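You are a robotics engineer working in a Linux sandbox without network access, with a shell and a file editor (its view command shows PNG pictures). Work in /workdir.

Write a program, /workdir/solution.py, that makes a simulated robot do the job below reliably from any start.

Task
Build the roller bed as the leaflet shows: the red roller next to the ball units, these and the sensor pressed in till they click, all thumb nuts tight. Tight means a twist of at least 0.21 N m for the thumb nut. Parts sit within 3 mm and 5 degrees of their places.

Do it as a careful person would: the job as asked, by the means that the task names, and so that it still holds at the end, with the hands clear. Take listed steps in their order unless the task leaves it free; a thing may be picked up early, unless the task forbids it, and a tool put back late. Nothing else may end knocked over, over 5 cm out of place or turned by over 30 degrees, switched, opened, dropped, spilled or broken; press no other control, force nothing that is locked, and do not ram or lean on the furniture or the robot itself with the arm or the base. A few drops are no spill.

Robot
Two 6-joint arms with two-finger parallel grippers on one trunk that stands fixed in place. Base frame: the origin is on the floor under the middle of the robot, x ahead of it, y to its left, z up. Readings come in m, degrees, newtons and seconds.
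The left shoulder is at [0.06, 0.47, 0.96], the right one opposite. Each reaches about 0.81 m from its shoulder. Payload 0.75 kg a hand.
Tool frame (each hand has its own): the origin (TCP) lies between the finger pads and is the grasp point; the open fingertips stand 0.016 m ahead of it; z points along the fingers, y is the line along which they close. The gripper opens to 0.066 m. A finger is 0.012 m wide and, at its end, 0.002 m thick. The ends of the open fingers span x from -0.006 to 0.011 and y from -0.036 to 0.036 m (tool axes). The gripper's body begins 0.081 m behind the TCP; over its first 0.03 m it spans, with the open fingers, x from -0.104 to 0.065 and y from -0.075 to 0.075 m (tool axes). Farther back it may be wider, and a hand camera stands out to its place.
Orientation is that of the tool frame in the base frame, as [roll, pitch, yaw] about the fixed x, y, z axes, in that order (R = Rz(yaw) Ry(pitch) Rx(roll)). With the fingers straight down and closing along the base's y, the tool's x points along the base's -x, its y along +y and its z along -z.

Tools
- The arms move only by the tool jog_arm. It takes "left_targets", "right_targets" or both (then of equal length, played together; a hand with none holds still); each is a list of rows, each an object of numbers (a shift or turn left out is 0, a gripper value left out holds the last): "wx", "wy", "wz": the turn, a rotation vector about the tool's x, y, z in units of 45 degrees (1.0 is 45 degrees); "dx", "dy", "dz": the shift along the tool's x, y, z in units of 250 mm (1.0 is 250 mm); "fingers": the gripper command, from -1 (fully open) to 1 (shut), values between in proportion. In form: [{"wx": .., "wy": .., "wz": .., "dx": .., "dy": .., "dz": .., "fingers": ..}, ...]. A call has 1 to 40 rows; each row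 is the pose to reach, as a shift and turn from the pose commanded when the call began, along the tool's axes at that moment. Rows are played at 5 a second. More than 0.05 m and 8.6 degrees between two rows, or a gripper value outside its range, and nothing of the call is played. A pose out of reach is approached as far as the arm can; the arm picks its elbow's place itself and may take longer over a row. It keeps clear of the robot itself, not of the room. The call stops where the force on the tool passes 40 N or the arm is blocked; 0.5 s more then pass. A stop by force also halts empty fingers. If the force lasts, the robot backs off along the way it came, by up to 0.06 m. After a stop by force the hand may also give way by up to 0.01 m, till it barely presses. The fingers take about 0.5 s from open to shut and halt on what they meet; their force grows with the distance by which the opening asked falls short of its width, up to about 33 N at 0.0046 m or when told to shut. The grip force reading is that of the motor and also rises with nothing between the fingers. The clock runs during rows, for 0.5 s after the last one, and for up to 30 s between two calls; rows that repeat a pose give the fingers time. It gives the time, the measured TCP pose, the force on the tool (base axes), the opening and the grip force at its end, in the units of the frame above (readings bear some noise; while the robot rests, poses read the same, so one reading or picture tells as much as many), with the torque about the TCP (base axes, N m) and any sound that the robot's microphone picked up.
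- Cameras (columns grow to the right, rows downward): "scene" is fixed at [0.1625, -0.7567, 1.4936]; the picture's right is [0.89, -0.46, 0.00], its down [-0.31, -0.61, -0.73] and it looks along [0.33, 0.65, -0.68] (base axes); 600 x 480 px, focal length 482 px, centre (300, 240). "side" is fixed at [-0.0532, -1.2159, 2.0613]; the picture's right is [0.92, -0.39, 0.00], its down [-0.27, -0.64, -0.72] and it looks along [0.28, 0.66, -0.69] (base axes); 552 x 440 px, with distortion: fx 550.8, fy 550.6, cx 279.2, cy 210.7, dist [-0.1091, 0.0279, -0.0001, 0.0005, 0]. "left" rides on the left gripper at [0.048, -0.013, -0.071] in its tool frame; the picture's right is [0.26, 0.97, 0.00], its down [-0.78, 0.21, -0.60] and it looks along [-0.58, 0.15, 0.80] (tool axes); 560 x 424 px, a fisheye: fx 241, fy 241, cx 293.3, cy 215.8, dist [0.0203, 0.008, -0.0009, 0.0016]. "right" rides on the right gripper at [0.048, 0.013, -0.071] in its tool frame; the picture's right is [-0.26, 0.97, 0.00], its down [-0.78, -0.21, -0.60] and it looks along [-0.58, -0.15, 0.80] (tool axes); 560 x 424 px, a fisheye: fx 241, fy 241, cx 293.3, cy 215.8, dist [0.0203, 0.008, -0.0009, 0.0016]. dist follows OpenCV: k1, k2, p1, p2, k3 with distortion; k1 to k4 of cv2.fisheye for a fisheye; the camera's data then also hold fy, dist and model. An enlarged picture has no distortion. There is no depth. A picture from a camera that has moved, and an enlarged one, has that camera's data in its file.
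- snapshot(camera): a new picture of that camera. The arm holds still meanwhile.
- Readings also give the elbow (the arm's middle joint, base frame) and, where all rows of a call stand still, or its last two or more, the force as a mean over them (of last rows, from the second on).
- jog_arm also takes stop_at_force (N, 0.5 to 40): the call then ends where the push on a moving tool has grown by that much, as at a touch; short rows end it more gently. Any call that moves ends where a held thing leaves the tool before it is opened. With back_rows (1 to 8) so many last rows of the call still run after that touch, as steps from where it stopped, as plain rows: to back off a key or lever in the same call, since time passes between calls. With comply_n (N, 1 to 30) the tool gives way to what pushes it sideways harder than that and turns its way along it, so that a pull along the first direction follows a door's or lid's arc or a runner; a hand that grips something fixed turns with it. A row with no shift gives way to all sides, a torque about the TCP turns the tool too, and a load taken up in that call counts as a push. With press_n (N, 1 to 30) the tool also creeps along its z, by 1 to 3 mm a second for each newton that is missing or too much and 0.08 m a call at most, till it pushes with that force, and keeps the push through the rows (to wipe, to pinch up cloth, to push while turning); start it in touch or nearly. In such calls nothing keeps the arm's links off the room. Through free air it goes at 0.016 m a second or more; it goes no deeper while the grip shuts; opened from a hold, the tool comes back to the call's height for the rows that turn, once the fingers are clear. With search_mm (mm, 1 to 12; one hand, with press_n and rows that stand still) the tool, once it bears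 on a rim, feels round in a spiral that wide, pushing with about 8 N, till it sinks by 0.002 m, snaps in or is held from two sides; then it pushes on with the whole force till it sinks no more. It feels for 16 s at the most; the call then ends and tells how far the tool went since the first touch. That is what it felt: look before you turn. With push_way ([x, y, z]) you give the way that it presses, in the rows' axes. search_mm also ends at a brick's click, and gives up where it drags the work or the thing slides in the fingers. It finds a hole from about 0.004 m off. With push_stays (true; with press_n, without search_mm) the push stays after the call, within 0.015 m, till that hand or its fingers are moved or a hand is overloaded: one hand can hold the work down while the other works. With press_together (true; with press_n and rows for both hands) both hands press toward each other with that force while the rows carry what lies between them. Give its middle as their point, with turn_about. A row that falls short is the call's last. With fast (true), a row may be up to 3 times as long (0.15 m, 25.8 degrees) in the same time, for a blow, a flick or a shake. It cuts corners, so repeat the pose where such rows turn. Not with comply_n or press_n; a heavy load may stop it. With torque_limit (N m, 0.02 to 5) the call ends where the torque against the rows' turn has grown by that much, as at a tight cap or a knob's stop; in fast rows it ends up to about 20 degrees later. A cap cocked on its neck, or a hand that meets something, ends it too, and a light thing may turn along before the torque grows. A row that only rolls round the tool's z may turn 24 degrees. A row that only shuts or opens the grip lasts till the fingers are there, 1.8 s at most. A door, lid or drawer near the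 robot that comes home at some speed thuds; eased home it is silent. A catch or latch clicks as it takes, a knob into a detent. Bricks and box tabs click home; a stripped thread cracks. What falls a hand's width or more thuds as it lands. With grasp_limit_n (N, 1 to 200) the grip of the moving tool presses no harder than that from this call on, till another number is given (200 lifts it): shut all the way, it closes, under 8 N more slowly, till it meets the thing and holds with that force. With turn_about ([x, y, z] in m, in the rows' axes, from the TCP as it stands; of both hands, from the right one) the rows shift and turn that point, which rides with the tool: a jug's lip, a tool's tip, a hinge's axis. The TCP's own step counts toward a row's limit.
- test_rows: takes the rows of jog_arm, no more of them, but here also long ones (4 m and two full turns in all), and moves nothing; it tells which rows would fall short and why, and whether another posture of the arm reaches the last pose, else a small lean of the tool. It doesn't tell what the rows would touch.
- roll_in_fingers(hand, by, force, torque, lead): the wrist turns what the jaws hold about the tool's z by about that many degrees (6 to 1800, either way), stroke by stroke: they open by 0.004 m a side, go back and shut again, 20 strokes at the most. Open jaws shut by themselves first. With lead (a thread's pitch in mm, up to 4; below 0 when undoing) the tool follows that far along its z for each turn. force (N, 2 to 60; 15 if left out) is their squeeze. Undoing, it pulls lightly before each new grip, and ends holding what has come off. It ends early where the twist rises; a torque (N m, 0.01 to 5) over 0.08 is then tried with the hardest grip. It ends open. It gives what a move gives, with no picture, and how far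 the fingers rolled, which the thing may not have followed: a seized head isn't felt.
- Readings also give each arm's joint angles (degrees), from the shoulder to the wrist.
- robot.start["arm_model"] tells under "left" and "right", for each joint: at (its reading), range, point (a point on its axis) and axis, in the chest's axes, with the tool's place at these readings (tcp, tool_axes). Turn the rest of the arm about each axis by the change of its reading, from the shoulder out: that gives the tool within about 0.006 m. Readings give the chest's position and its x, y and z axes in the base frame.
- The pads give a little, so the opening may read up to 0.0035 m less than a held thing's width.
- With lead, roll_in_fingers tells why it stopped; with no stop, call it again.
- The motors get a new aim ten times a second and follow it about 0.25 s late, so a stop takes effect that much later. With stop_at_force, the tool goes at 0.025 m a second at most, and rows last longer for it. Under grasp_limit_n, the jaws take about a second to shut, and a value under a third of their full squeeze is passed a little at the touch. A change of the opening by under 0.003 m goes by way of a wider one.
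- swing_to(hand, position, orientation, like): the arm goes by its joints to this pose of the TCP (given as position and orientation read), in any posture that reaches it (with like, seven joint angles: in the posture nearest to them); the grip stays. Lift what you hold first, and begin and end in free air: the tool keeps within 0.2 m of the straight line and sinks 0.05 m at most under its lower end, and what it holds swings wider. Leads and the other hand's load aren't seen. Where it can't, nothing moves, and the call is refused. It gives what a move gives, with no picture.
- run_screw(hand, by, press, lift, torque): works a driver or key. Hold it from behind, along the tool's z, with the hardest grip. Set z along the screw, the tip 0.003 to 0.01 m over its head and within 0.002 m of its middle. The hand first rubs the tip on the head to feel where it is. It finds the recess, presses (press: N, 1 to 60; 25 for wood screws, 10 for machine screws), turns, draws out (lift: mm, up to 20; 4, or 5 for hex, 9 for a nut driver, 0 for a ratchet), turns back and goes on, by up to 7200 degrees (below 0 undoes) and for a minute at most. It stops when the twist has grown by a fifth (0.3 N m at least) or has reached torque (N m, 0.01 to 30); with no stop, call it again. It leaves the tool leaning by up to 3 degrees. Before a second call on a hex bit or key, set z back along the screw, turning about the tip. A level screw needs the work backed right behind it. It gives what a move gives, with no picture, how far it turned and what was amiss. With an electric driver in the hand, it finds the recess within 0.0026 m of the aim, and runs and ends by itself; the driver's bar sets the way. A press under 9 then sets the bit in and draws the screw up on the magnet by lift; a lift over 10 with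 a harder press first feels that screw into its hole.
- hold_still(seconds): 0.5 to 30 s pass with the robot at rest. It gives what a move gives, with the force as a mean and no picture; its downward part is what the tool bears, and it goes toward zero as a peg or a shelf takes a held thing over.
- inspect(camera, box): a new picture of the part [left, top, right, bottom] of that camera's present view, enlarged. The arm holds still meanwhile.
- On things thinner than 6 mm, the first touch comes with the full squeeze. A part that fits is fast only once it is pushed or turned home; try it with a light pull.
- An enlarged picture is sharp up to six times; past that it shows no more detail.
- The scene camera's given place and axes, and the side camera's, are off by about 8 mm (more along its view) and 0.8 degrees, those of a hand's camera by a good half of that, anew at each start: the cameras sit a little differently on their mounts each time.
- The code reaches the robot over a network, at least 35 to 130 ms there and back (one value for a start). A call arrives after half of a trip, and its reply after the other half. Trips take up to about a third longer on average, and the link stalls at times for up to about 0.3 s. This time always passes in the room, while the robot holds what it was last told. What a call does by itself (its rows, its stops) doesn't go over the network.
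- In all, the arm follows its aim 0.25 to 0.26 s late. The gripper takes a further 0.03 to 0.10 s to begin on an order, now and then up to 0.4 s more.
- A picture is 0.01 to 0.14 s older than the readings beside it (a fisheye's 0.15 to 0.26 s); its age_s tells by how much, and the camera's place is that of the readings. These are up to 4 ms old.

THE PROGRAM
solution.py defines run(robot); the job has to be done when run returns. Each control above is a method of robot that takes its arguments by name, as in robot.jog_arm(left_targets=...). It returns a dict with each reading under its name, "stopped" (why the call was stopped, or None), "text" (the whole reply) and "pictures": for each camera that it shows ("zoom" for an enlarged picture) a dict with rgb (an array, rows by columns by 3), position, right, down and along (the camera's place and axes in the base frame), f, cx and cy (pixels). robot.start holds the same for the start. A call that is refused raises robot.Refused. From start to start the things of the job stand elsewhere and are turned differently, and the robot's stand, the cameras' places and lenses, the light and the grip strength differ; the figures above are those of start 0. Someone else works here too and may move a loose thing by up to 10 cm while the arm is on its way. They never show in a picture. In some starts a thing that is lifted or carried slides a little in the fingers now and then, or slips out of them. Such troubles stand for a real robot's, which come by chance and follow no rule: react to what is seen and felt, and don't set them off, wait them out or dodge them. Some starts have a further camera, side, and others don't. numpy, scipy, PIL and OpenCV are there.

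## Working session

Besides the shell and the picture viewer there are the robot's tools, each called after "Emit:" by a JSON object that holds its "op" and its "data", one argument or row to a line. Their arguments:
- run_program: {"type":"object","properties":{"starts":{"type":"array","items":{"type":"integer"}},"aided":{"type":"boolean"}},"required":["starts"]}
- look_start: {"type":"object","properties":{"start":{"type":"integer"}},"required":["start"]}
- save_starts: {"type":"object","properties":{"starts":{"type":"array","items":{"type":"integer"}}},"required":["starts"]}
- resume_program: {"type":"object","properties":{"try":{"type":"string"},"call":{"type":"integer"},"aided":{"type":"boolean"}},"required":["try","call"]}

Start 0 reads:
time: 0.0
left_position: [0.331, 0.1224, 0.9799]
left_orientation: [179.3, -0.5, 179.7]
left_wrist_force: [0.4, 0.6, -0.9]
left_torque: [0.02, 0.05, 0.06]
left_opening: 0.066
left_grasp_force: 0.0
left_joint angles: [52.1, 17.7, 0.0, 81.6, 0.0, 81.7, 51.8]
left_elbow: [0.1511, 0.353, 1.2281]
right_position: [0.2647, -0.1149, 1.0823]
right_orientation: [-179.3, -0.4, -179.8]
right_wrist_force: [-0.2, -0.1, 0.2]
right_torque: [0.0, -0.02, -0.01]
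right_opening: 0.066
right_grasp_force: 0.0
right_joint angles: [60.1, 10.9, 0.0, 71.7, 0.0, 98.3, 59.8]
right_elbow: [0.1181, -0.3698, 1.243]
chest position: [-0.0001, 0.0, 0.9599]
chest axes: [[1.0, 0.0, 0.0], [0.0, 1.0, 0.0], [0.0, 0.0, 1.0]]
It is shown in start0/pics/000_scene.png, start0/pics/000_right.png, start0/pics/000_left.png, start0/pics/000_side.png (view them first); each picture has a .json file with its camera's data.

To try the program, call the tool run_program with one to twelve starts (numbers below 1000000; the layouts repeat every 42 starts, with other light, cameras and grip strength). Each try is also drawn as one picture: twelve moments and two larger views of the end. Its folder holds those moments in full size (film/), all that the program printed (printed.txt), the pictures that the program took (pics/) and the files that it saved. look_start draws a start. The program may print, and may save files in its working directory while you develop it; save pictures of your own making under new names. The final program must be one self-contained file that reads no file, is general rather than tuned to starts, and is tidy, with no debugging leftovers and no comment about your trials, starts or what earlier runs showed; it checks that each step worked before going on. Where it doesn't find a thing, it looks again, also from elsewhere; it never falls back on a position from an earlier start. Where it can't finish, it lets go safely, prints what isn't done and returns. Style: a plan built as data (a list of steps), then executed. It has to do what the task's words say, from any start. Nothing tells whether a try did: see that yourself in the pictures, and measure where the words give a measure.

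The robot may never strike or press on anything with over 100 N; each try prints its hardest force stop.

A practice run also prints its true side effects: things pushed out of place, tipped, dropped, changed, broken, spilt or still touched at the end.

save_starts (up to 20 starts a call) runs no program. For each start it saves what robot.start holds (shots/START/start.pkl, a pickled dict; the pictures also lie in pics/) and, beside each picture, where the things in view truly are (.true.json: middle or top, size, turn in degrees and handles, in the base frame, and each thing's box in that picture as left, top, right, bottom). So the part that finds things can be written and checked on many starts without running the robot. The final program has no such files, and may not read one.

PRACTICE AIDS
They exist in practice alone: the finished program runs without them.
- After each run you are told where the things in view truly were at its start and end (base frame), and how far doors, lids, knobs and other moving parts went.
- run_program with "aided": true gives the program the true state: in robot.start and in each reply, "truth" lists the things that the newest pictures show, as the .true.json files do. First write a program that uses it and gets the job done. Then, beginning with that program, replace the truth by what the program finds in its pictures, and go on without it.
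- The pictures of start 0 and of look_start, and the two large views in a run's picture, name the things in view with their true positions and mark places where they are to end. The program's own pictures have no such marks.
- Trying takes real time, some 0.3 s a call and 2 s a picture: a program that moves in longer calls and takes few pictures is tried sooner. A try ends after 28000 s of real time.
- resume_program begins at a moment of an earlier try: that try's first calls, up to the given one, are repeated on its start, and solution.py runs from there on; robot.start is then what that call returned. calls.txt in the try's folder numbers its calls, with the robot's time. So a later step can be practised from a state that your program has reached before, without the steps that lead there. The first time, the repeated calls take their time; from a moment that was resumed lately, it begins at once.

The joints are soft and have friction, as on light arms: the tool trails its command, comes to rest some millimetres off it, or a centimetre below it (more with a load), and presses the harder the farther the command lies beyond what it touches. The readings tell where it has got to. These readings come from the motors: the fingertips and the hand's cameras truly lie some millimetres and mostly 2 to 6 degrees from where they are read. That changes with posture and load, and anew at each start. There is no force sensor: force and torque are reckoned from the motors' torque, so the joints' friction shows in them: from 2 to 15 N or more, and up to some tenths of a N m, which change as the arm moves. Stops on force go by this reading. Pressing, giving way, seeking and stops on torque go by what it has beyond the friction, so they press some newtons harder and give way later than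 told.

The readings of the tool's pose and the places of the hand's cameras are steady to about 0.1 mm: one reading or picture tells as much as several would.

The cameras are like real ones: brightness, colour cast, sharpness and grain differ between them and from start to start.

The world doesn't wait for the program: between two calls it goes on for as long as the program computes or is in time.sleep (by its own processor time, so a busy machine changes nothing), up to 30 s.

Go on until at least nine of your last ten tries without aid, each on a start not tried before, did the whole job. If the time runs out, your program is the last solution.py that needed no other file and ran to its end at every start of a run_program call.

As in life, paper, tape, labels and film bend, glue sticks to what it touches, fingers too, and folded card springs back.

```bash
cd /workdir && ls -laR . | head -50 && cat start0/pics/*.json; nproc; free -g; python3 -c "import cv2, scipy, numpy; print(cv2.__version__, scipy.__version__, numpy.__version__)"; pip list 2>/dev/null
```

```text
.:
total 16
drwxr-xr-x  4 agent agent 4096 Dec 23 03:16 .
drwxr-xr-x 22 root  root  4096 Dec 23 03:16 ..
drwxr-xr-x  2 agent agent 4096 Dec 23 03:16 pics
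drwxr-xr-x  3 agent agent 4096 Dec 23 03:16 start0

./pics:
total 8
drwxr-xr-x 2 agent agent 4096 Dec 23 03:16 .
drwxr-xr-x 4 agent agent 4096 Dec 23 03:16 ..

./start0:
total 12
drwxr-xr-x 3 agent agent 4096 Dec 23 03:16 .
drwxr-xr-x 4 agent agent 4096 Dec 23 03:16 ..
drwxr-xr-x 2 agent agent 4096 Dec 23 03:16 pics

./start0/pics:
total 1532
drwxr-xr-x 2 agent agent   4096 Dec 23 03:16 .
drwxr-xr-x 3 agent agent   4096 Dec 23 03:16 ..
-rw-r--r-- 1 agent agent    273 Jan  1  1970 000_left.json
-rw-r--r-- 1 agent agent 395413 Jan  1  1970 000_left.png
-rw-r--r-- 1 agent agent    274 Jan  1  1970 000_right.json
-rw-r--r-- 1 agent agent 349216 Jan  1  1970 000_right.png
-rw-r--r-- 1 agent agent    198 Jan  1  1970 000_scene.json
-rw-r--r-- 1 agent agent 441468 Jan  1  1970 000_scene.png
-rw-r--r-- 1 agent agent    278 Jan  1  1970 000_side.json
-rw-r--r-- 1 agent agent 350885 Jan  1  1970 000_side.png
{"position": [0.2828, 0.1091, 1.0509], "right": [-0.2514, 0.9678, 0.0154], "down": [0.7834, 0.1941, 0.5905], "along": [0.5684, 0.1605, -0.8069], "f": 241.0, "cx": 293.3, "cy": 215.8, "fy": 241.0, "dist": [0.0203, 0.008, -0.0009, 0.0016], "model": "fisheye", "age_s": 0.173}{"position": [0.2176, -0.101, 1.1531], "right": [0.2531, 0.9674, -0.0146], "down": [0.7809, -0.1953, 0.5932], "along": [0.571, -0.1615, -0.8049], "f": 241.0, "cx": 293.3, "cy": 215.8, "fy": 241.0, "dist": [0.0203, 0.008, -0.0009, 0.0016], "model": "fisheye", "age_s": 0.193}{"position": [0.1625, -0.7567, 1.4936], "right": [0.8896, -0.4568, 0.0], "down": [-0.3107, -0.6051, -0.733], "along": [0.3348, 0.6521, -0.6802], "f": 481.7, "cx": 300.0, "cy": 240.0, "age_s": 0.043}{"position": [-0.0532, -1.2159, 2.0613], "right": [0.9191, -0.394, 0.0], "down": [-0.2737, -0.6385, -0.7193], "along": [0.2834, 0.6611, -0.6947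], "f": 550.8, "cx": 279.2, "cy": 210.7, "fy": 550.6, "dist": [-0.1091, 0.0279, -0.0001, 0.0005, 0], "model": "radial", "age_s": 0.044}2
               total        used        free      shared  buff/cache   available
Mem:               3           0           3           0           0           3
Swap:              0           0           0
4.12.0 1.16.1 2.3.5
```

View /workdir/start0/pics/000_scene.png

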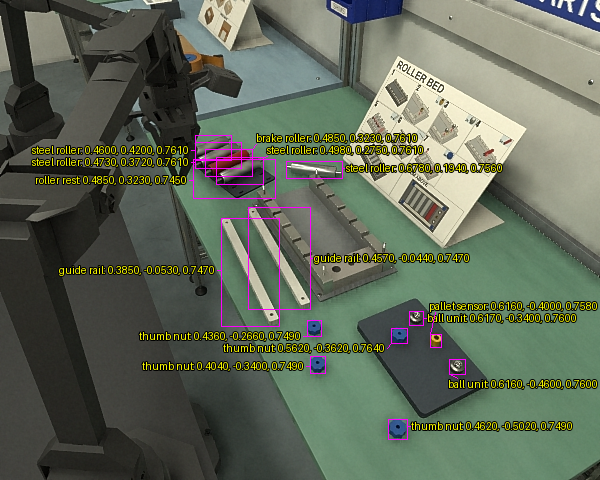

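View /workdir/start0/pics/000_right.png

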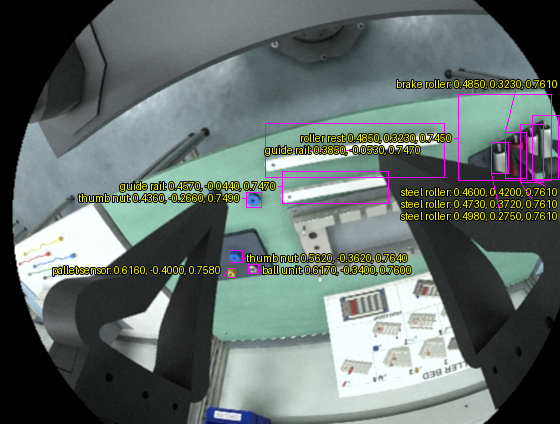

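View /workdir/start0/pics/000_left.png

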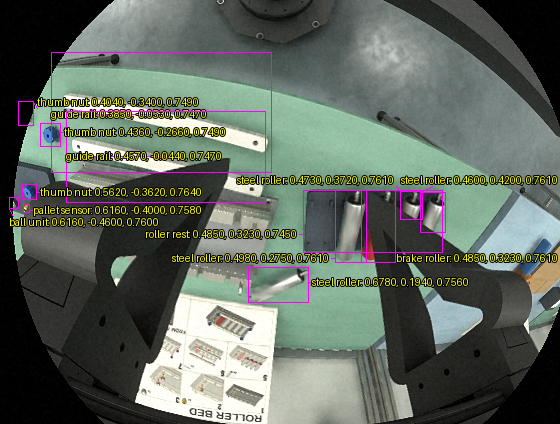

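View /workdir/start0/pics/000_side.png

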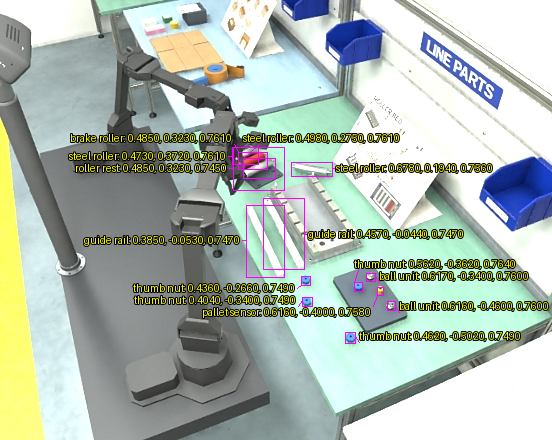

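Emit:
{"op": "save_starts", "data": {
  "starts": [0,1,2,3,4,5,6,7,8,9,10,11,12,13,14,15,16,17,18,19]
}}

```text
shots/0: start.pkl, pics/000_scene.true.json, pics/000_right.true.json, pics/000_left.true.json, pics/000_side.true.json
shots/1: start.pkl, pics/000_scene.true.json, pics/000_right.true.json, pics/000_left.true.json, pics/000_side.true.json
shots/2: start.pkl, pics/000_scene.true.json, pics/000_right.true.json, pics/000_left.true.json, pics/000_side.true.json
shots/3: start.pkl, pics/000_scene.true.json, pics/000_right.true.json, pics/000_left.true.json, pics/000_side.true.json
shots/4: start.pkl, pics/000_scene.true.json, pics/000_right.true.json, pics/000_left.true.json, pics/000_side.true.json
shots/5: start.pkl, pics/000_scene.true.json, pics/000_right.true.json, pics/000_left.true.json, pics/000_side.true.json
shots/6: start.pkl, pics/000_scene.true.json, pics/000_right.true.json, pics/000_left.true.json, pics/000_side.true.json
shots/7: start.pkl, pics/000_scene.true.json, pics/000_right.true.json, pics/000_left.true.json, pics/000_side.true.json
shots/8: start.pkl, pics/000_scene.true.json, pics/000_right.true.json, pics/000_left.true.json, pics/000_side.true.json
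shots/9: start.pkl, pics/000_scene.true.json, pics/000_right.true.json, pics/000_left.true.json, pics/000_side.true.json
shots/10: start.pkl, pics/000_scene.true.json, pics/000_right.true.json, pics/000_left.true.json, pics/000_side.true.json
shots/11: start.pkl, pics/000_scene.true.json, pics/000_right.true.json, pics/000_left.true.json, pics/000_side.true.json
shots/12: start.pkl, pics/000_scene.true.json, pics/000_right.true.json, pics/000_left.true.json, pics/000_side.true.json
shots/13: start.pkl, pics/000_scene.true.json, pics/000_right.true.json, pics/000_left.true.json, pics/000_side.true.json
shots/14: start.pkl, pics/000_scene.true.json, pics/000_right.true.json, pics/000_left.true.json, pics/000_side.true.json
shots/15: start.pkl, pics/000_scene.true.json, pics/000_right.true.json, pics/000_left.true.json, pics/000_side.true.json
shots/16: start.pkl, pics/000_scene.true.json, pics/000_right.true.json, pics/000_left.true.json, pics/000_side.true.json
shots/17: start.pkl, pics/000_scene.true.json, pics/000_right.true.json, pics/000_left.true.json, pics/000_side.true.json
shots/18: start.pkl, pics/000_scene.true.json, pics/000_right.true.json, pics/000_left.true.json, pics/000_side.true.json
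shots/19: start.pkl, pics/000_scene.true.json, pics/000_right.true.json, pics/000_left.true.json, pics/000_side.true.json
```

```bash
cd /workdir && cat > solution.py <<'EOF'
import numpy as np, pickle
from PIL import Image
def run(robot):
    s = robot.start
    print({k:v for k,v in s.items() if k!='pictures'})
    for name,box in [('leaf',[345,50,535,250]),('leaf1',[370,55,470,135]),('leaf2',[430,90,530,170]),('leaf3',[350,105,450,185]),('leaf4',[410,135,510,215]),('leaf5',[375,165,475,245]),('frame',[245,170,410,305]),('frame2',[300,225,400,305]),('frame3',[250,170,350,250]),('tray',[380,300,480,380]),('rest',[185,125,285,205]),('rail',[240,270,340,350])]:
        r = robot.inspect(camera='scene', box=box)
        Image.fromarray(r['pictures']['zoom']['rgb']).save(name+'.png')
    print({k:v for k,v in r.items() if k!='pictures'})
    print({k:v for k,v in r['pictures']['zoom'].items() if k!='rgb'})
EOF
```

```text
(no output)
```

Emit:
{"op": "run_program", "data": {
  "starts": [0],
  "aided": true
}}

```text
start 0: the program ran to its end; ended at 3 s after 12 calls; force stops 0; side effects: none; picture: runs/002_start0/film.png
truly, at the start (base frame, m): steel roller middle [0.46, 0.42, 0.761], turned -75.0 degrees; steel roller middle [0.473, 0.372, 0.761], turned -75.0 degrees; steel roller middle [0.498, 0.275, 0.761], turned -75.0 degrees; steel roller middle [0.678, 0.194, 0.756], turned 52.0 degrees; brake roller middle [0.485, 0.323, 0.761], turned -75.0 degrees; guide rail middle [0.385, -0.053, 0.747], turned -94.0 degrees; guide rail middle [0.457, -0.044, 0.747], turned -93.0 degrees; ball unit middle [0.617, -0.34, 0.76], turned -90.0 degrees; ball unit middle [0.616, -0.46, 0.76], turned -90.0 degrees; pallet sensor middle [0.616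, -0.4, 0.758], turned -90.0 degrees; thumb nut middle [0.436, -0.266, 0.749], turned 23.0 degrees; thumb nut middle [0.562, -0.362, 0.764], turned -6.0 degrees; thumb nut middle [0.404, -0.34, 0.749], turned -97.0 degrees; thumb nut middle [0.462, -0.502, 0.749], turned 39.0 degrees; roller rest middle [0.485, 0.323, 0.745], turned -75.0 degrees
truly, at the end (base frame, m): steel roller middle [0.46, 0.42, 0.761], turned -75.0 degrees; steel roller middle [0.473, 0.372, 0.761], turned -75.0 degrees; steel roller middle [0.498, 0.275, 0.761], turned -75.0 degrees; steel roller middle [0.678, 0.194, 0.756], turned 52.0 degrees; brake roller middle [0.485, 0.323, 0.761], turned -75.0 degrees; guide rail middle [0.385, -0.053, 0.747], turned -94.0 degrees; guide rail middle [0.457, -0.044, 0.747], turned -93.0 degrees; ball unit middle [0.617, -0.34, 0.76], turned -90.0 degrees; ball unit middle [0.616, -0.46, 0.76], turned -90.0 degrees; pallet sensor middle [0.616, -0.4, 0.758], turned -90.0 degrees; thumb nut middle [0.436, -0.266, 0.749], turned 23.0 degrees; thumb nut middle [0.562, -0.362, 0.764], turned -6.0 degrees; thumb nut middle [0.404, -0.34, 0.749], turned -97.0 degrees; thumb nut middle [0.462, -0.502, 0.749], turned 39.0 degrees; roller rest middle [0.485, 0.323, 0.745], turned -75.0 degrees
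ne, 'text': '6.00 times; it has an f, cx and cy of its own', '6.00 times; it has an f, cx and cy of its own': '', 'truth': [{'name': 'steel roller', 'centre': [0.46, 0.42, 0.761], 'size': [0.031, 0.152, 0.031], 'yaw': -75.0, 'tilt': 0, 'foot_top_z': [0.745, 0.776]}, {'name': 'steel roller', 'centre': [0.473, 0.372, 0.761], 'size': [0.031, 0.152, 0.031], 'yaw': -75.0, 'tilt': 0, 'foot_top_z': [0.745, 0.776]}, {'name': 'steel roller', 'centre': [0.498, 0.275, 0.761], 'size': [0.031, 0.152, 0.031], 'yaw': -75.0, 'tilt': 0, 'foot_top_z': [0.745, 0.776]}, {'name': 'steel roller', 'centre': [0.678, 0.194, 0.756], 'size': [0.031, 0.152, 0.031], 'yaw': 52.0, 'tilt': 0, 'foot_top_z': [0.74, 0.771]}, {'name': 'brake roller', 'centre': [0.485, 0.323, 0.761], 'size': [0.031, 0.152, 0.031], 'yaw': -75.0, 'tilt': 0, 'foot_top_z': [0.745, 0.776]}, {'name': 'guide rail', 'centre': [0.385, -0.053, 0.747], 'size': [0.33, 0.02, 0.014], 'yaw': -94.0, 'tilt': 0, 'foot_top_z': [0.74, 0.754]}, {'name': 'guide rail', 'centre': [0.457, -0.044, 0.747], 'size': [0.33, 0.02, 0.014], 'yaw': -93.0, 'tilt': 0, 'foot_top_z': [0.74, 0.754]}, {'name': 'ball unit', 'centre': [0.617, -0.34, 0.76], 'size': [0.024, 0.024, 0.029], 'yaw': -90.0, 'tilt': 0, 'foot_top_z': [0.745, 0.775]}, {'name': 'ball unit', 'centre': [0.616, -0.46, 0.76], 'size': [0.024, 0.024, 0.029], 'yaw': -90.0, 'tilt': 0, 'foot_top_z': [0.745, 0.775]}, {'name': 'pallet sensor', 'centre': [0.616, -0.4, 0.758], 'size': [0.018, 0.018, 0.026], 'yaw': -90.0, 'tilt': 0, 'foot_top_z': [0.745, 0.771]}, {'name': 'thumb nut', 'centre': [0.436, -0.266, 0.749], 'size': [0.028, 0.028, 0.017], 'yaw': 23.0, 'tilt': 0, 'foot_top_z': [0.74, 0.757]}, {'name': 'thumb nut', 'centre': [0.562, -0.362, 0.764], 'size': [0.028, 0.028, 0.017], 'yaw': -6.0, 'tilt':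 0, 'foot_top_z': [0.755, 0.772]}, {'name': 'thumb nut', 'centre': [0.404, -0.34, 0.749], 'size': [0.028, 0.028, 0.017], 'yaw': -97.0, 'tilt': 0, 'foot_top_z': [0.74, 0.757]}, {'name': 'thumb nut', 'centre': [0.462, -0.502, 0.749], 'size': [0.028, 0.028, 0.017], 'yaw': 39.0, 'tilt': 0, 'foot_top_z': [0.74, 0.757]}, {'name': 'roller rest', 'centre': [0.485, 0.323, 0.745], 'size': [0.245, 0.13, 0.011], 'yaw': -75.0, 'tilt': 0, 'foot_top_z': [0.74, 0.751]}]}
{'position': array([ 0.1625, -0.7567,  1.4936]), 'right': array([ 0.8896, -0.4568,  0.    ]), 'down': array([-0.3107, -0.6051, -0.733 ]), 'along': array([ 0.3348,  0.6521, -0.6802]), 'f': 2890.2, 'cx': 360.0, 'cy': -180.0, 'age_s': 0.04}
```

```bash
cd /workdir && ls -R runs | head -60; head -c 9000 runs/002_start0/printed.txt; echo; cat shots/0/pics/000_scene.true.json | head -c 1500
```

```text
runs:
002_start0

runs/002_start0:
calls.txt
film
film.png
frame.png
frame2.png
frame3.png
leaf.png
leaf1.png
leaf2.png
leaf3.png
leaf4.png
leaf5.png
pics
printed.txt
rail.png
rest.png
solution.py
tray.png

runs/002_start0/film:
00_0s.png
01_0s.png
02_0s.png
03_0s.png
04_0s.png
05_0s.png
06_3s.png
07_3s.png
08_3s.png
09_3s.png
10_3s.png
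11_3s.png

runs/002_start0/pics:
000_left.json
000_left.png
000_right.json
000_right.png
000_scene.json
000_scene.png
000_side.json
000_side.png
001_zoom.json
001_zoom.png
002_zoom.json
002_zoom.png
003_zoom.json
003_zoom.png
004_zoom.json
004_zoom.png
005_zoom.json
005_zoom.png
006_zoom.json
006_zoom.png
007_zoom.json
007_zoom.png
{'stopped': None, 'text': 'time: 0.0\nleft_position: [0.331, 0.1224, 0.9799]\nleft_orientation: [179.3, -0.5, 179.7]\nleft_wrist_force: [0.4, 0.6, -0.9]\nleft_torque: [0.02, 0.05, 0.06]\nleft_opening: 0.066\nleft_grasp_force: 0.0\nleft_joint angles: [52.1, 17.7, 0.0, 81.6, 0.0, 81.7, 51.8]\nleft_elbow: [0.1511, 0.353, 1.2281]\nright_position: [0.2647, -0.1149, 1.0823]\nright_orientation: [-179.3, -0.4, -179.8]\nright_wrist_force: [-0.2, -0.1, 0.2]\nright_torque: [0.0, -0.02, -0.01]\nright_opening: 0.066\nright_grasp_force: 0.0\nright_joint angles: [60.1, 10.9, 0.0, 71.7, 0.0, 98.3, 59.8]\nright_elbow: [0.1181, -0.3698, 1.243]\nchest position: [-0.0001, 0.0, 0.9599]\nchest axes: [[1.0, 0.0, 0.0], [0.0, 1.0, 0.0], [0.0, 0.0, 1.0]]', 'time': 0.0, 'left_position': [0.331, 0.1224, 0.9799], 'left_orientation': [179.3, -0.5, 179.7], 'left_wrist_force': [0.4, 0.6, -0.9], 'left_torque': [0.02, 0.05, 0.06], 'left_opening': 0.066, 'left_grasp_force': 0.0, 'left_joint angles': [52.1, 17.7, 0.0, 81.6, 0.0, 81.7, 51.8], 'left_elbow': [0.1511, 0.353, 1.2281], 'right_position': [0.2647, -0.1149, 1.0823], 'right_orientation': [-179.3, -0.4, -179.8], 'right_wrist_force': [-0.2, -0.1, 0.2], 'right_torque': [0.0, -0.02, -0.01], 'right_opening': 0.066, 'right_grasp_force': 0.0, 'right_joint angles': [60.1, 10.9, 0.0, 71.7, 0.0, 98.3, 59.8], 'right_elbow': [0.1181, -0.3698, 1.243], 'chest position': [-0.0001, 0.0, 0.9599], 'chest axes': [[1.0, 0.0, 0.0], [0.0, 1.0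, 0.0], [0.0, 0.0, 1.0]], 'truth': [{'name': 'steel roller', 'centre': [0.46, 0.42, 0.761], 'size': [0.031, 0.152, 0.031], 'yaw': -75.0, 'tilt': 0, 'foot_top_z': [0.745, 0.776]}, {'name': 'steel roller', 'centre': [0.473, 0.372, 0.761], 'size': [0.031, 0.152, 0.031], 'yaw': -75.0, 'tilt': 0, 'foot_top_z': [0.745, 0.776]}, {'name': 'steel roller', 'centre': [0.498, 0.275, 0.761], 'size': [0.031, 0.152, 0.031], 'yaw': -75.0, 'tilt': 0, 'foot_top_z': [0.745, 0.776]}, {'name': 'steel roller', 'centre': [0.678, 0.194, 0.756], 'size': [0.031, 0.152, 0.031], 'yaw': 52.0, 'tilt': 0, 'foot_top_z': [0.74, 0.771]}, {'name': 'brake roller', 'centre': [0.485, 0.323, 0.761], 'size': [0.031, 0.152, 0.031], 'yaw': -75.0, 'tilt': 0, 'foot_top_z': [0.745, 0.776]}, {'name': 'guide rail', 'centre': [0.385, -0.053, 0.747], 'size': [0.33, 0.02, 0.014], 'yaw': -94.0, 'tilt': 0, 'foot_top_z': [0.74, 0.754]}, {'name': 'guide rail', 'centre': [0.457, -0.044, 0.747], 'size': [0.33, 0.02, 0.014], 'yaw': -93.0, 'tilt': 0, 'foot_top_z': [0.74, 0.754]}, {'name': 'ball unit', 'centre': [0.617, -0.34, 0.76], 'size': [0.024, 0.024, 0.029], 'yaw': -90.0, 'tilt': 0, 'foot_top_z': [0.745, 0.775]}, {'name': 'ball unit', 'centre': [0.616, -0.46, 0.76], 'size': [0.024, 0.024, 0.029], 'yaw': -90.0, 'tilt': 0, 'foot_top_z': [0.745, 0.775]}, {'name': 'pallet sensor', 'centre': [0.616, -0.4, 0.758], 'size': [0.018, 0.018, 0.026], 'yaw': -90.0, 'tilt': 0, 'foot_top_z': [0.745, 0.771]}, {'name': 'thumb nut', 'centre': [0.436, -0.266, 0.749], 'size': [0.028, 0.028, 0.017], 'yaw': 23.0, 'tilt': 0, 'foot_top_z': [0.74, 0.757]}, {'name': 'thumb nut', 'centre': [0.562, -0.362, 0.764], 'size': [0.028, 0.028, 0.017], 'yaw': -6.0, 'tilt': 0, 'foot_top_z': [0.755, 0.772]}, {'name': 'thumb nut', 'centre': [0.404, -0.34, 0.749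], 'size': [0.028, 0.028, 0.017], 'yaw': -97.0, 'tilt': 0, 'foot_top_z': [0.74, 0.757]}, {'name': 'thumb nut', 'centre': [0.462, -0.502, 0.749], 'size': [0.028, 0.028, 0.017], 'yaw': 39.0, 'tilt': 0, 'foot_top_z': [0.74, 0.757]}, {'name': 'roller rest', 'centre': [0.485, 0.323, 0.745], 'size': [0.245, 0.13, 0.011], 'yaw': -75.0, 'tilt': 0, 'foot_top_z': [0.74, 0.751]}], 'arm_model': {'left': {'at': [52.07, 17.7, 0.0, 81.59, -0.01, 81.66, 51.76], 'range': [[-175.0, 175.0], [-104.0, 70.0], [0.0, 0.0], [2.0, 178.0], [-175.0, 175.0], [-105.0, 126.0], [-175.0, 175.0]], 'point': [[0.06, 0.47, -0.048], [0.06, 0.47, 0.0], [0.06, 0.47, 0.0], [0.1509, 0.3533, 0.2677], [0.2723, 0.1976, 0.2354], [0.3329, 0.1198, 0.2193], [0.3319, 0.1212, 0.1146]], 'axis': [[0.0, 0.0, -1.0], [0.7887, 0.6147, 0.0], [0.0, 0.0, 0.0], [0.7887, 0.6147, 0.0], [-0.6067, 0.7784, 0.1613], [0.7887, 0.6147, 0.0001], [0.01, -0.0131, 0.9999]], 'slides': [False, False, False, False, False, False, False], 'tcp': [0.331, 0.1224, 0.0196], 'tool_axes': [[-0.9999, 0.0046, 0.0093], [0.0047, 0.9999, 0.0131], [-0.0092, 0.0131, -0.9999]]}, 'right': {'at': [60.07, 10.92, 0.0, 71.65, -0.02, 98.27, 59.85], 'range': [[-175.0, 175.0], [-104.0, 70.0], [0.0, 0.0], [2.0, 178.0], [-175.0, 175.0], [-105.0, 126.0], [-175.0, 175.0]], 'point': [[0.06, -0.47, -0.048], [0.06, -0.47, 0.0], [0.06, -0.47, 0.0], [0.1175, -0.3701, 0.2833], [0.2165, -0.1982, 0.3092], [0.2659, -0.1123, 0.3221], [0.2652, -0.1136, 0.2174]], 'axis': [[0.0, 0.0, 1.0], [-0.8666, 0.499, 0.0], [0.0, 0.0, 0.0], [-0.8666, 0.499, 0.0], [0.4948, 0.8593, 0.1294], [-0.8666, 0.499, -0.0003], [-0.007, -0.0129, -0.9999]], 'slides': [False, False, False, False, False, False, False], 'tcp': [0.2646, -0.1149, 0.1224], 'tool_axes': [[-1.0, -0.003, 0.0062], [-0.003, 0.9999, -0.0128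], [-0.0062, -0.0128, -0.9999]]}}}
{'stopped': None, 'text': '6.00 times; it has an f, cx and cy of its own', '6.00 times; it has an f, cx and cy of its own': '', 'truth': [{'name': 'steel roller', 'centre': [0.46, 0.42, 0.761], 'size': [0.031, 0.152, 0.031], 'yaw': -75.0, 'tilt': 0, 'foot_top_z': [0.745, 0.776]}, {'name': 'steel roller', 'centre': [0.473, 0.372, 0.761], 'size': [0.031, 0.152, 0.031], 'yaw': -75.0, 'tilt': 0, 'foot_top_z': [0.745, 0.776]}, {'name': 'steel roller', 'centre': [0.498, 0.275, 0.761], 'size': [0.031, 0.152, 0.031], 'yaw': -75.0, 'tilt': 0, 'foot_top_z': [0.745, 0.776]}, {'name': 'steel roller', 'centre': [0.678, 0.194, 0.756], 'size': [0.031, 0.152, 0.031], 'yaw': 52.0, 'tilt': 0, 'foot_top_z': [0.74, 0.771]}, {'name': 'brake roller', 'centre': [0.485, 0.323, 0.761], 'size': [0.031, 0.152, 0.031], 'yaw': -75.0, 'tilt': 0, 'foot_top_z': [0.745, 0.776]}, {'name': 'guide rail', 'centre': [0.385, -0.053, 0.747], 'size': [0.33, 0.02, 0.014], 'yaw': -94.0, 'tilt': 0, 'foot_top_z': [0.74, 0.754]}, {'name': 'guide rail', 'centre': [0.457, -0.044, 0.747], 'size': [0.33, 0.02, 0.014], 'yaw': -93.0, 'tilt': 0, 'foot_top_z': [0.74, 0.754]}, {'name': 'ball unit', 'centre': [0.617, -0.34, 0.76], 'size': [0.024, 0.024, 0.029], 'yaw': -90.0, 'tilt': 0, 'foot_top_z': [0.745, 0.775]}, {'name': 'ball unit', 'centre': [0.616, -0.46, 0.76], 'size': [0.024, 0.024, 0.029], 'yaw': -90.0, 'tilt': 0, 'foot_top_z': [0.745, 0.775]}, {'name': 'pallet sensor', 'centre': [0.616, -0.4, 0.758], 'size': [0.018, 0.018, 0.026], 'yaw': -90.0, 'tilt': 0, 'foot_top_z': [0.745, 0.771]}, {'name': 'thumb nut', 'centre': [0.436, -0.266, 0.749], 'size': [0.028, 0.028, 0.017], 'yaw': 23.0, 'tilt': 0, 'foot_top_z': [0.74, 0.757]}, {'name': 'thumb nut', 'centre': [0.562, -0.362, 0.764], 'size':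 [0.028, 0.028, 0.017], 'yaw': -6.0, 'tilt': 0, 'foot_top_z': [0.755, 0.772]}, {'name': 'thumb nut', 'centre': [0.404, -0.34, 0.749], 'size': [0.028, 0.028, 0.017], 'yaw': -97.0, 'tilt': 0, 'foot_top_z': [0.74, 0.757]}, {'name': 'thumb nut', 'centre': [0.462, -0.502, 0.749], 'size': [0.028, 0.028, 0.017], 'yaw': 39.0, 'tilt': 0, 'foot_top_z': [0.74, 0.757]}, {'name': 'roller rest', 'centre': [0.485, 0.323, 0.745], 'size': [0.245, 0.13, 0.011], 'yaw': -75.0, 'tilt': 0, 'foot_top_z': [0.74, 0.751]}]}
{'position': array([ 0.1625, -0.7567,  1.4936]), 'right': array([ 0.8896, -0.4568,  0.    ]), 'down': array([-0.3107, -0.6051, -0.733 ]), 'along': array([ 0.3348,  0.6521, -0.6802]), 'f': 2890.2, 'cx': 360.0, 'cy': -180.0, 'age_s': 0.04}

{"time_s": 0.0, "things": [{"name": "steel roller", "centre": [0.46, 0.42, 0.761], "size": [0.031, 0.152, 0.031], "yaw": -75.0, "tilt": 0, "foot_top_z": [0.745, 0.776], "box": [195, 135, 231, 160]}, {"name": "steel roller", "centre": [0.473, 0.372, 0.761], "size": [0.031, 0.152, 0.031], "yaw": -75.0, "tilt": 0, "foot_top_z": [0.745, 0.776], "box": [195, 142, 241, 168]}, {"name": "steel roller", "centre": [0.498, 0.275, 0.761], "size": [0.031, 0.152, 0.031], "yaw": -75.0, "tilt": 0, "foot_top_z": [0.745, 0.776], "box": [216, 157, 263, 184]}, {"name": "steel roller", "centre": [0.678, 0.194, 0.756], "size": [0.031, 0.152, 0.031], "yaw": 52.0, "tilt": 0, "foot_top_z": [0.74, 0.771], "box": [286, 161, 342, 178]}, {"name": "brake roller", "centre": [0.485, 0.323, 0.761], "size": [0.031, 0.152, 0.031], "yaw": -75.0, "tilt": 0, "foot_top_z": [0.745, 0.776], "box": [205, 149, 252, 176]}, {"name": "guide rail", "centre": [0.385, -0.053, 0.747], "size": [0.33, 0.02, 0.014], "yaw": -94.0, "tilt": 0, "foot_top_z": [0.74, 0.754], "box": [221, 218, 279, 326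]}, {"name": "guide rail", "centre": [0.457, -0.044, 0.747], "size": [0.33, 0.02, 0.014], "yaw": -93.0, "tilt": 0, "foot_top_z": [0.74, 0.754], "box": [248, 207, 310, 309]}, {"name": "ball unit", "centre": [0.617, -0.34, 0.76], "size": [0.024, 0.024, 0.029], "yaw": -90.0, "tilt": 0, "foot_top_z": [0.745, 0.775], "box": [409, 311, 423, 325]}, {"name": "ball unit", "centre": [0.616, -0.46, 0.76], "size": [0.024, 0.024, 0.029], "yaw": -90.0
```

View /workdir/runs/002_start0/leaf.png

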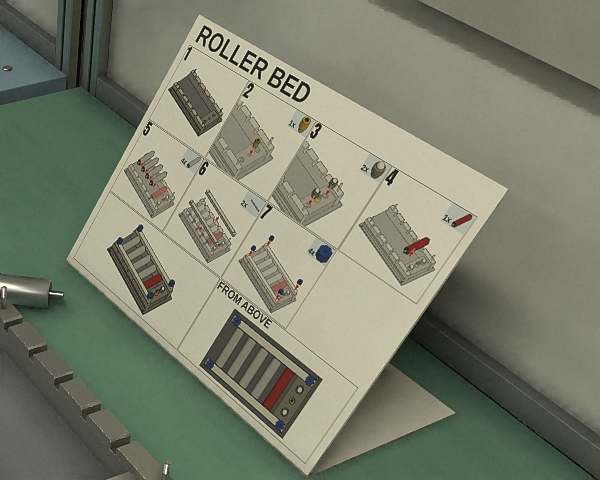

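View /workdir/runs/002_start0/frame.png

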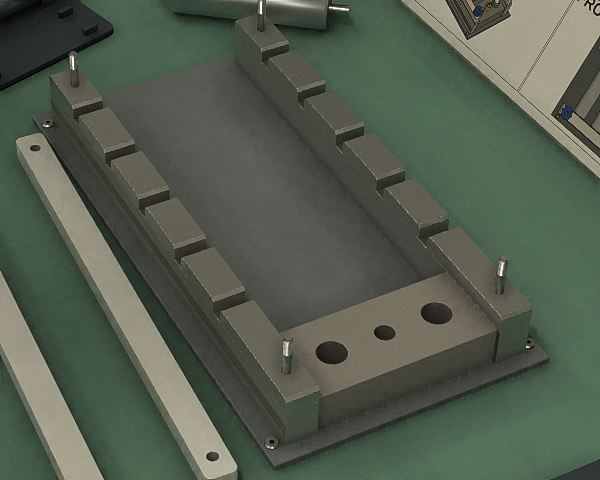

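```bash
cd /workdir && mkdir -p tmp && cat > mont.py <<'EOF'
import sys, numpy as np
from PIL import Image, ImageDraw
def mont(files, out, cols=2, scale=1.0, label=True):
    ims=[Image.open(f).convert('RGB') if isinstance(f,str) else Image.fromarray(f) for f in files]
    ims=[i.resize((int(i.width*scale),int(i.height*scale)),Image.LANCZOS) for i in ims]
    w=max(i.width for i in ims);h=max(i.height for i in ims)
    rows=(len(ims)+cols-1)//cols
    M=Image.new('RGB',(w*cols,h*rows))
    for k,i in enumerate(ims):
        M.paste(i,((k%cols)*w,(k//cols)*h))
        if label and isinstance(files[k],str): ImageDraw.Draw(M).text(((k%cols)*w+3,(k//cols)*h+3),'/'.join(files[k].split('/')[-3:]),fill=(255,255,0))
    M.save(out)
if __name__=='__main__':
    mont(sys.argv[4:], sys.argv[1], int(sys.argv[2]), float(sys.argv[3]))
EOF
cd runs/002_start0; python3 ../../mont.py ../../tmp/a.png 2 1 leaf1.png leaf2.png leaf3.png leaf5.png;  python3 ../../mont.py ../../tmp/b.png 2 1 frame2.png frame3.png tray.png rest.png; cd /workdir; python3 mont.py tmp/c.png 3 1 shots/{1,2,3,4,5,6}/pics/000_scene.png
```

```text
(no output)
```

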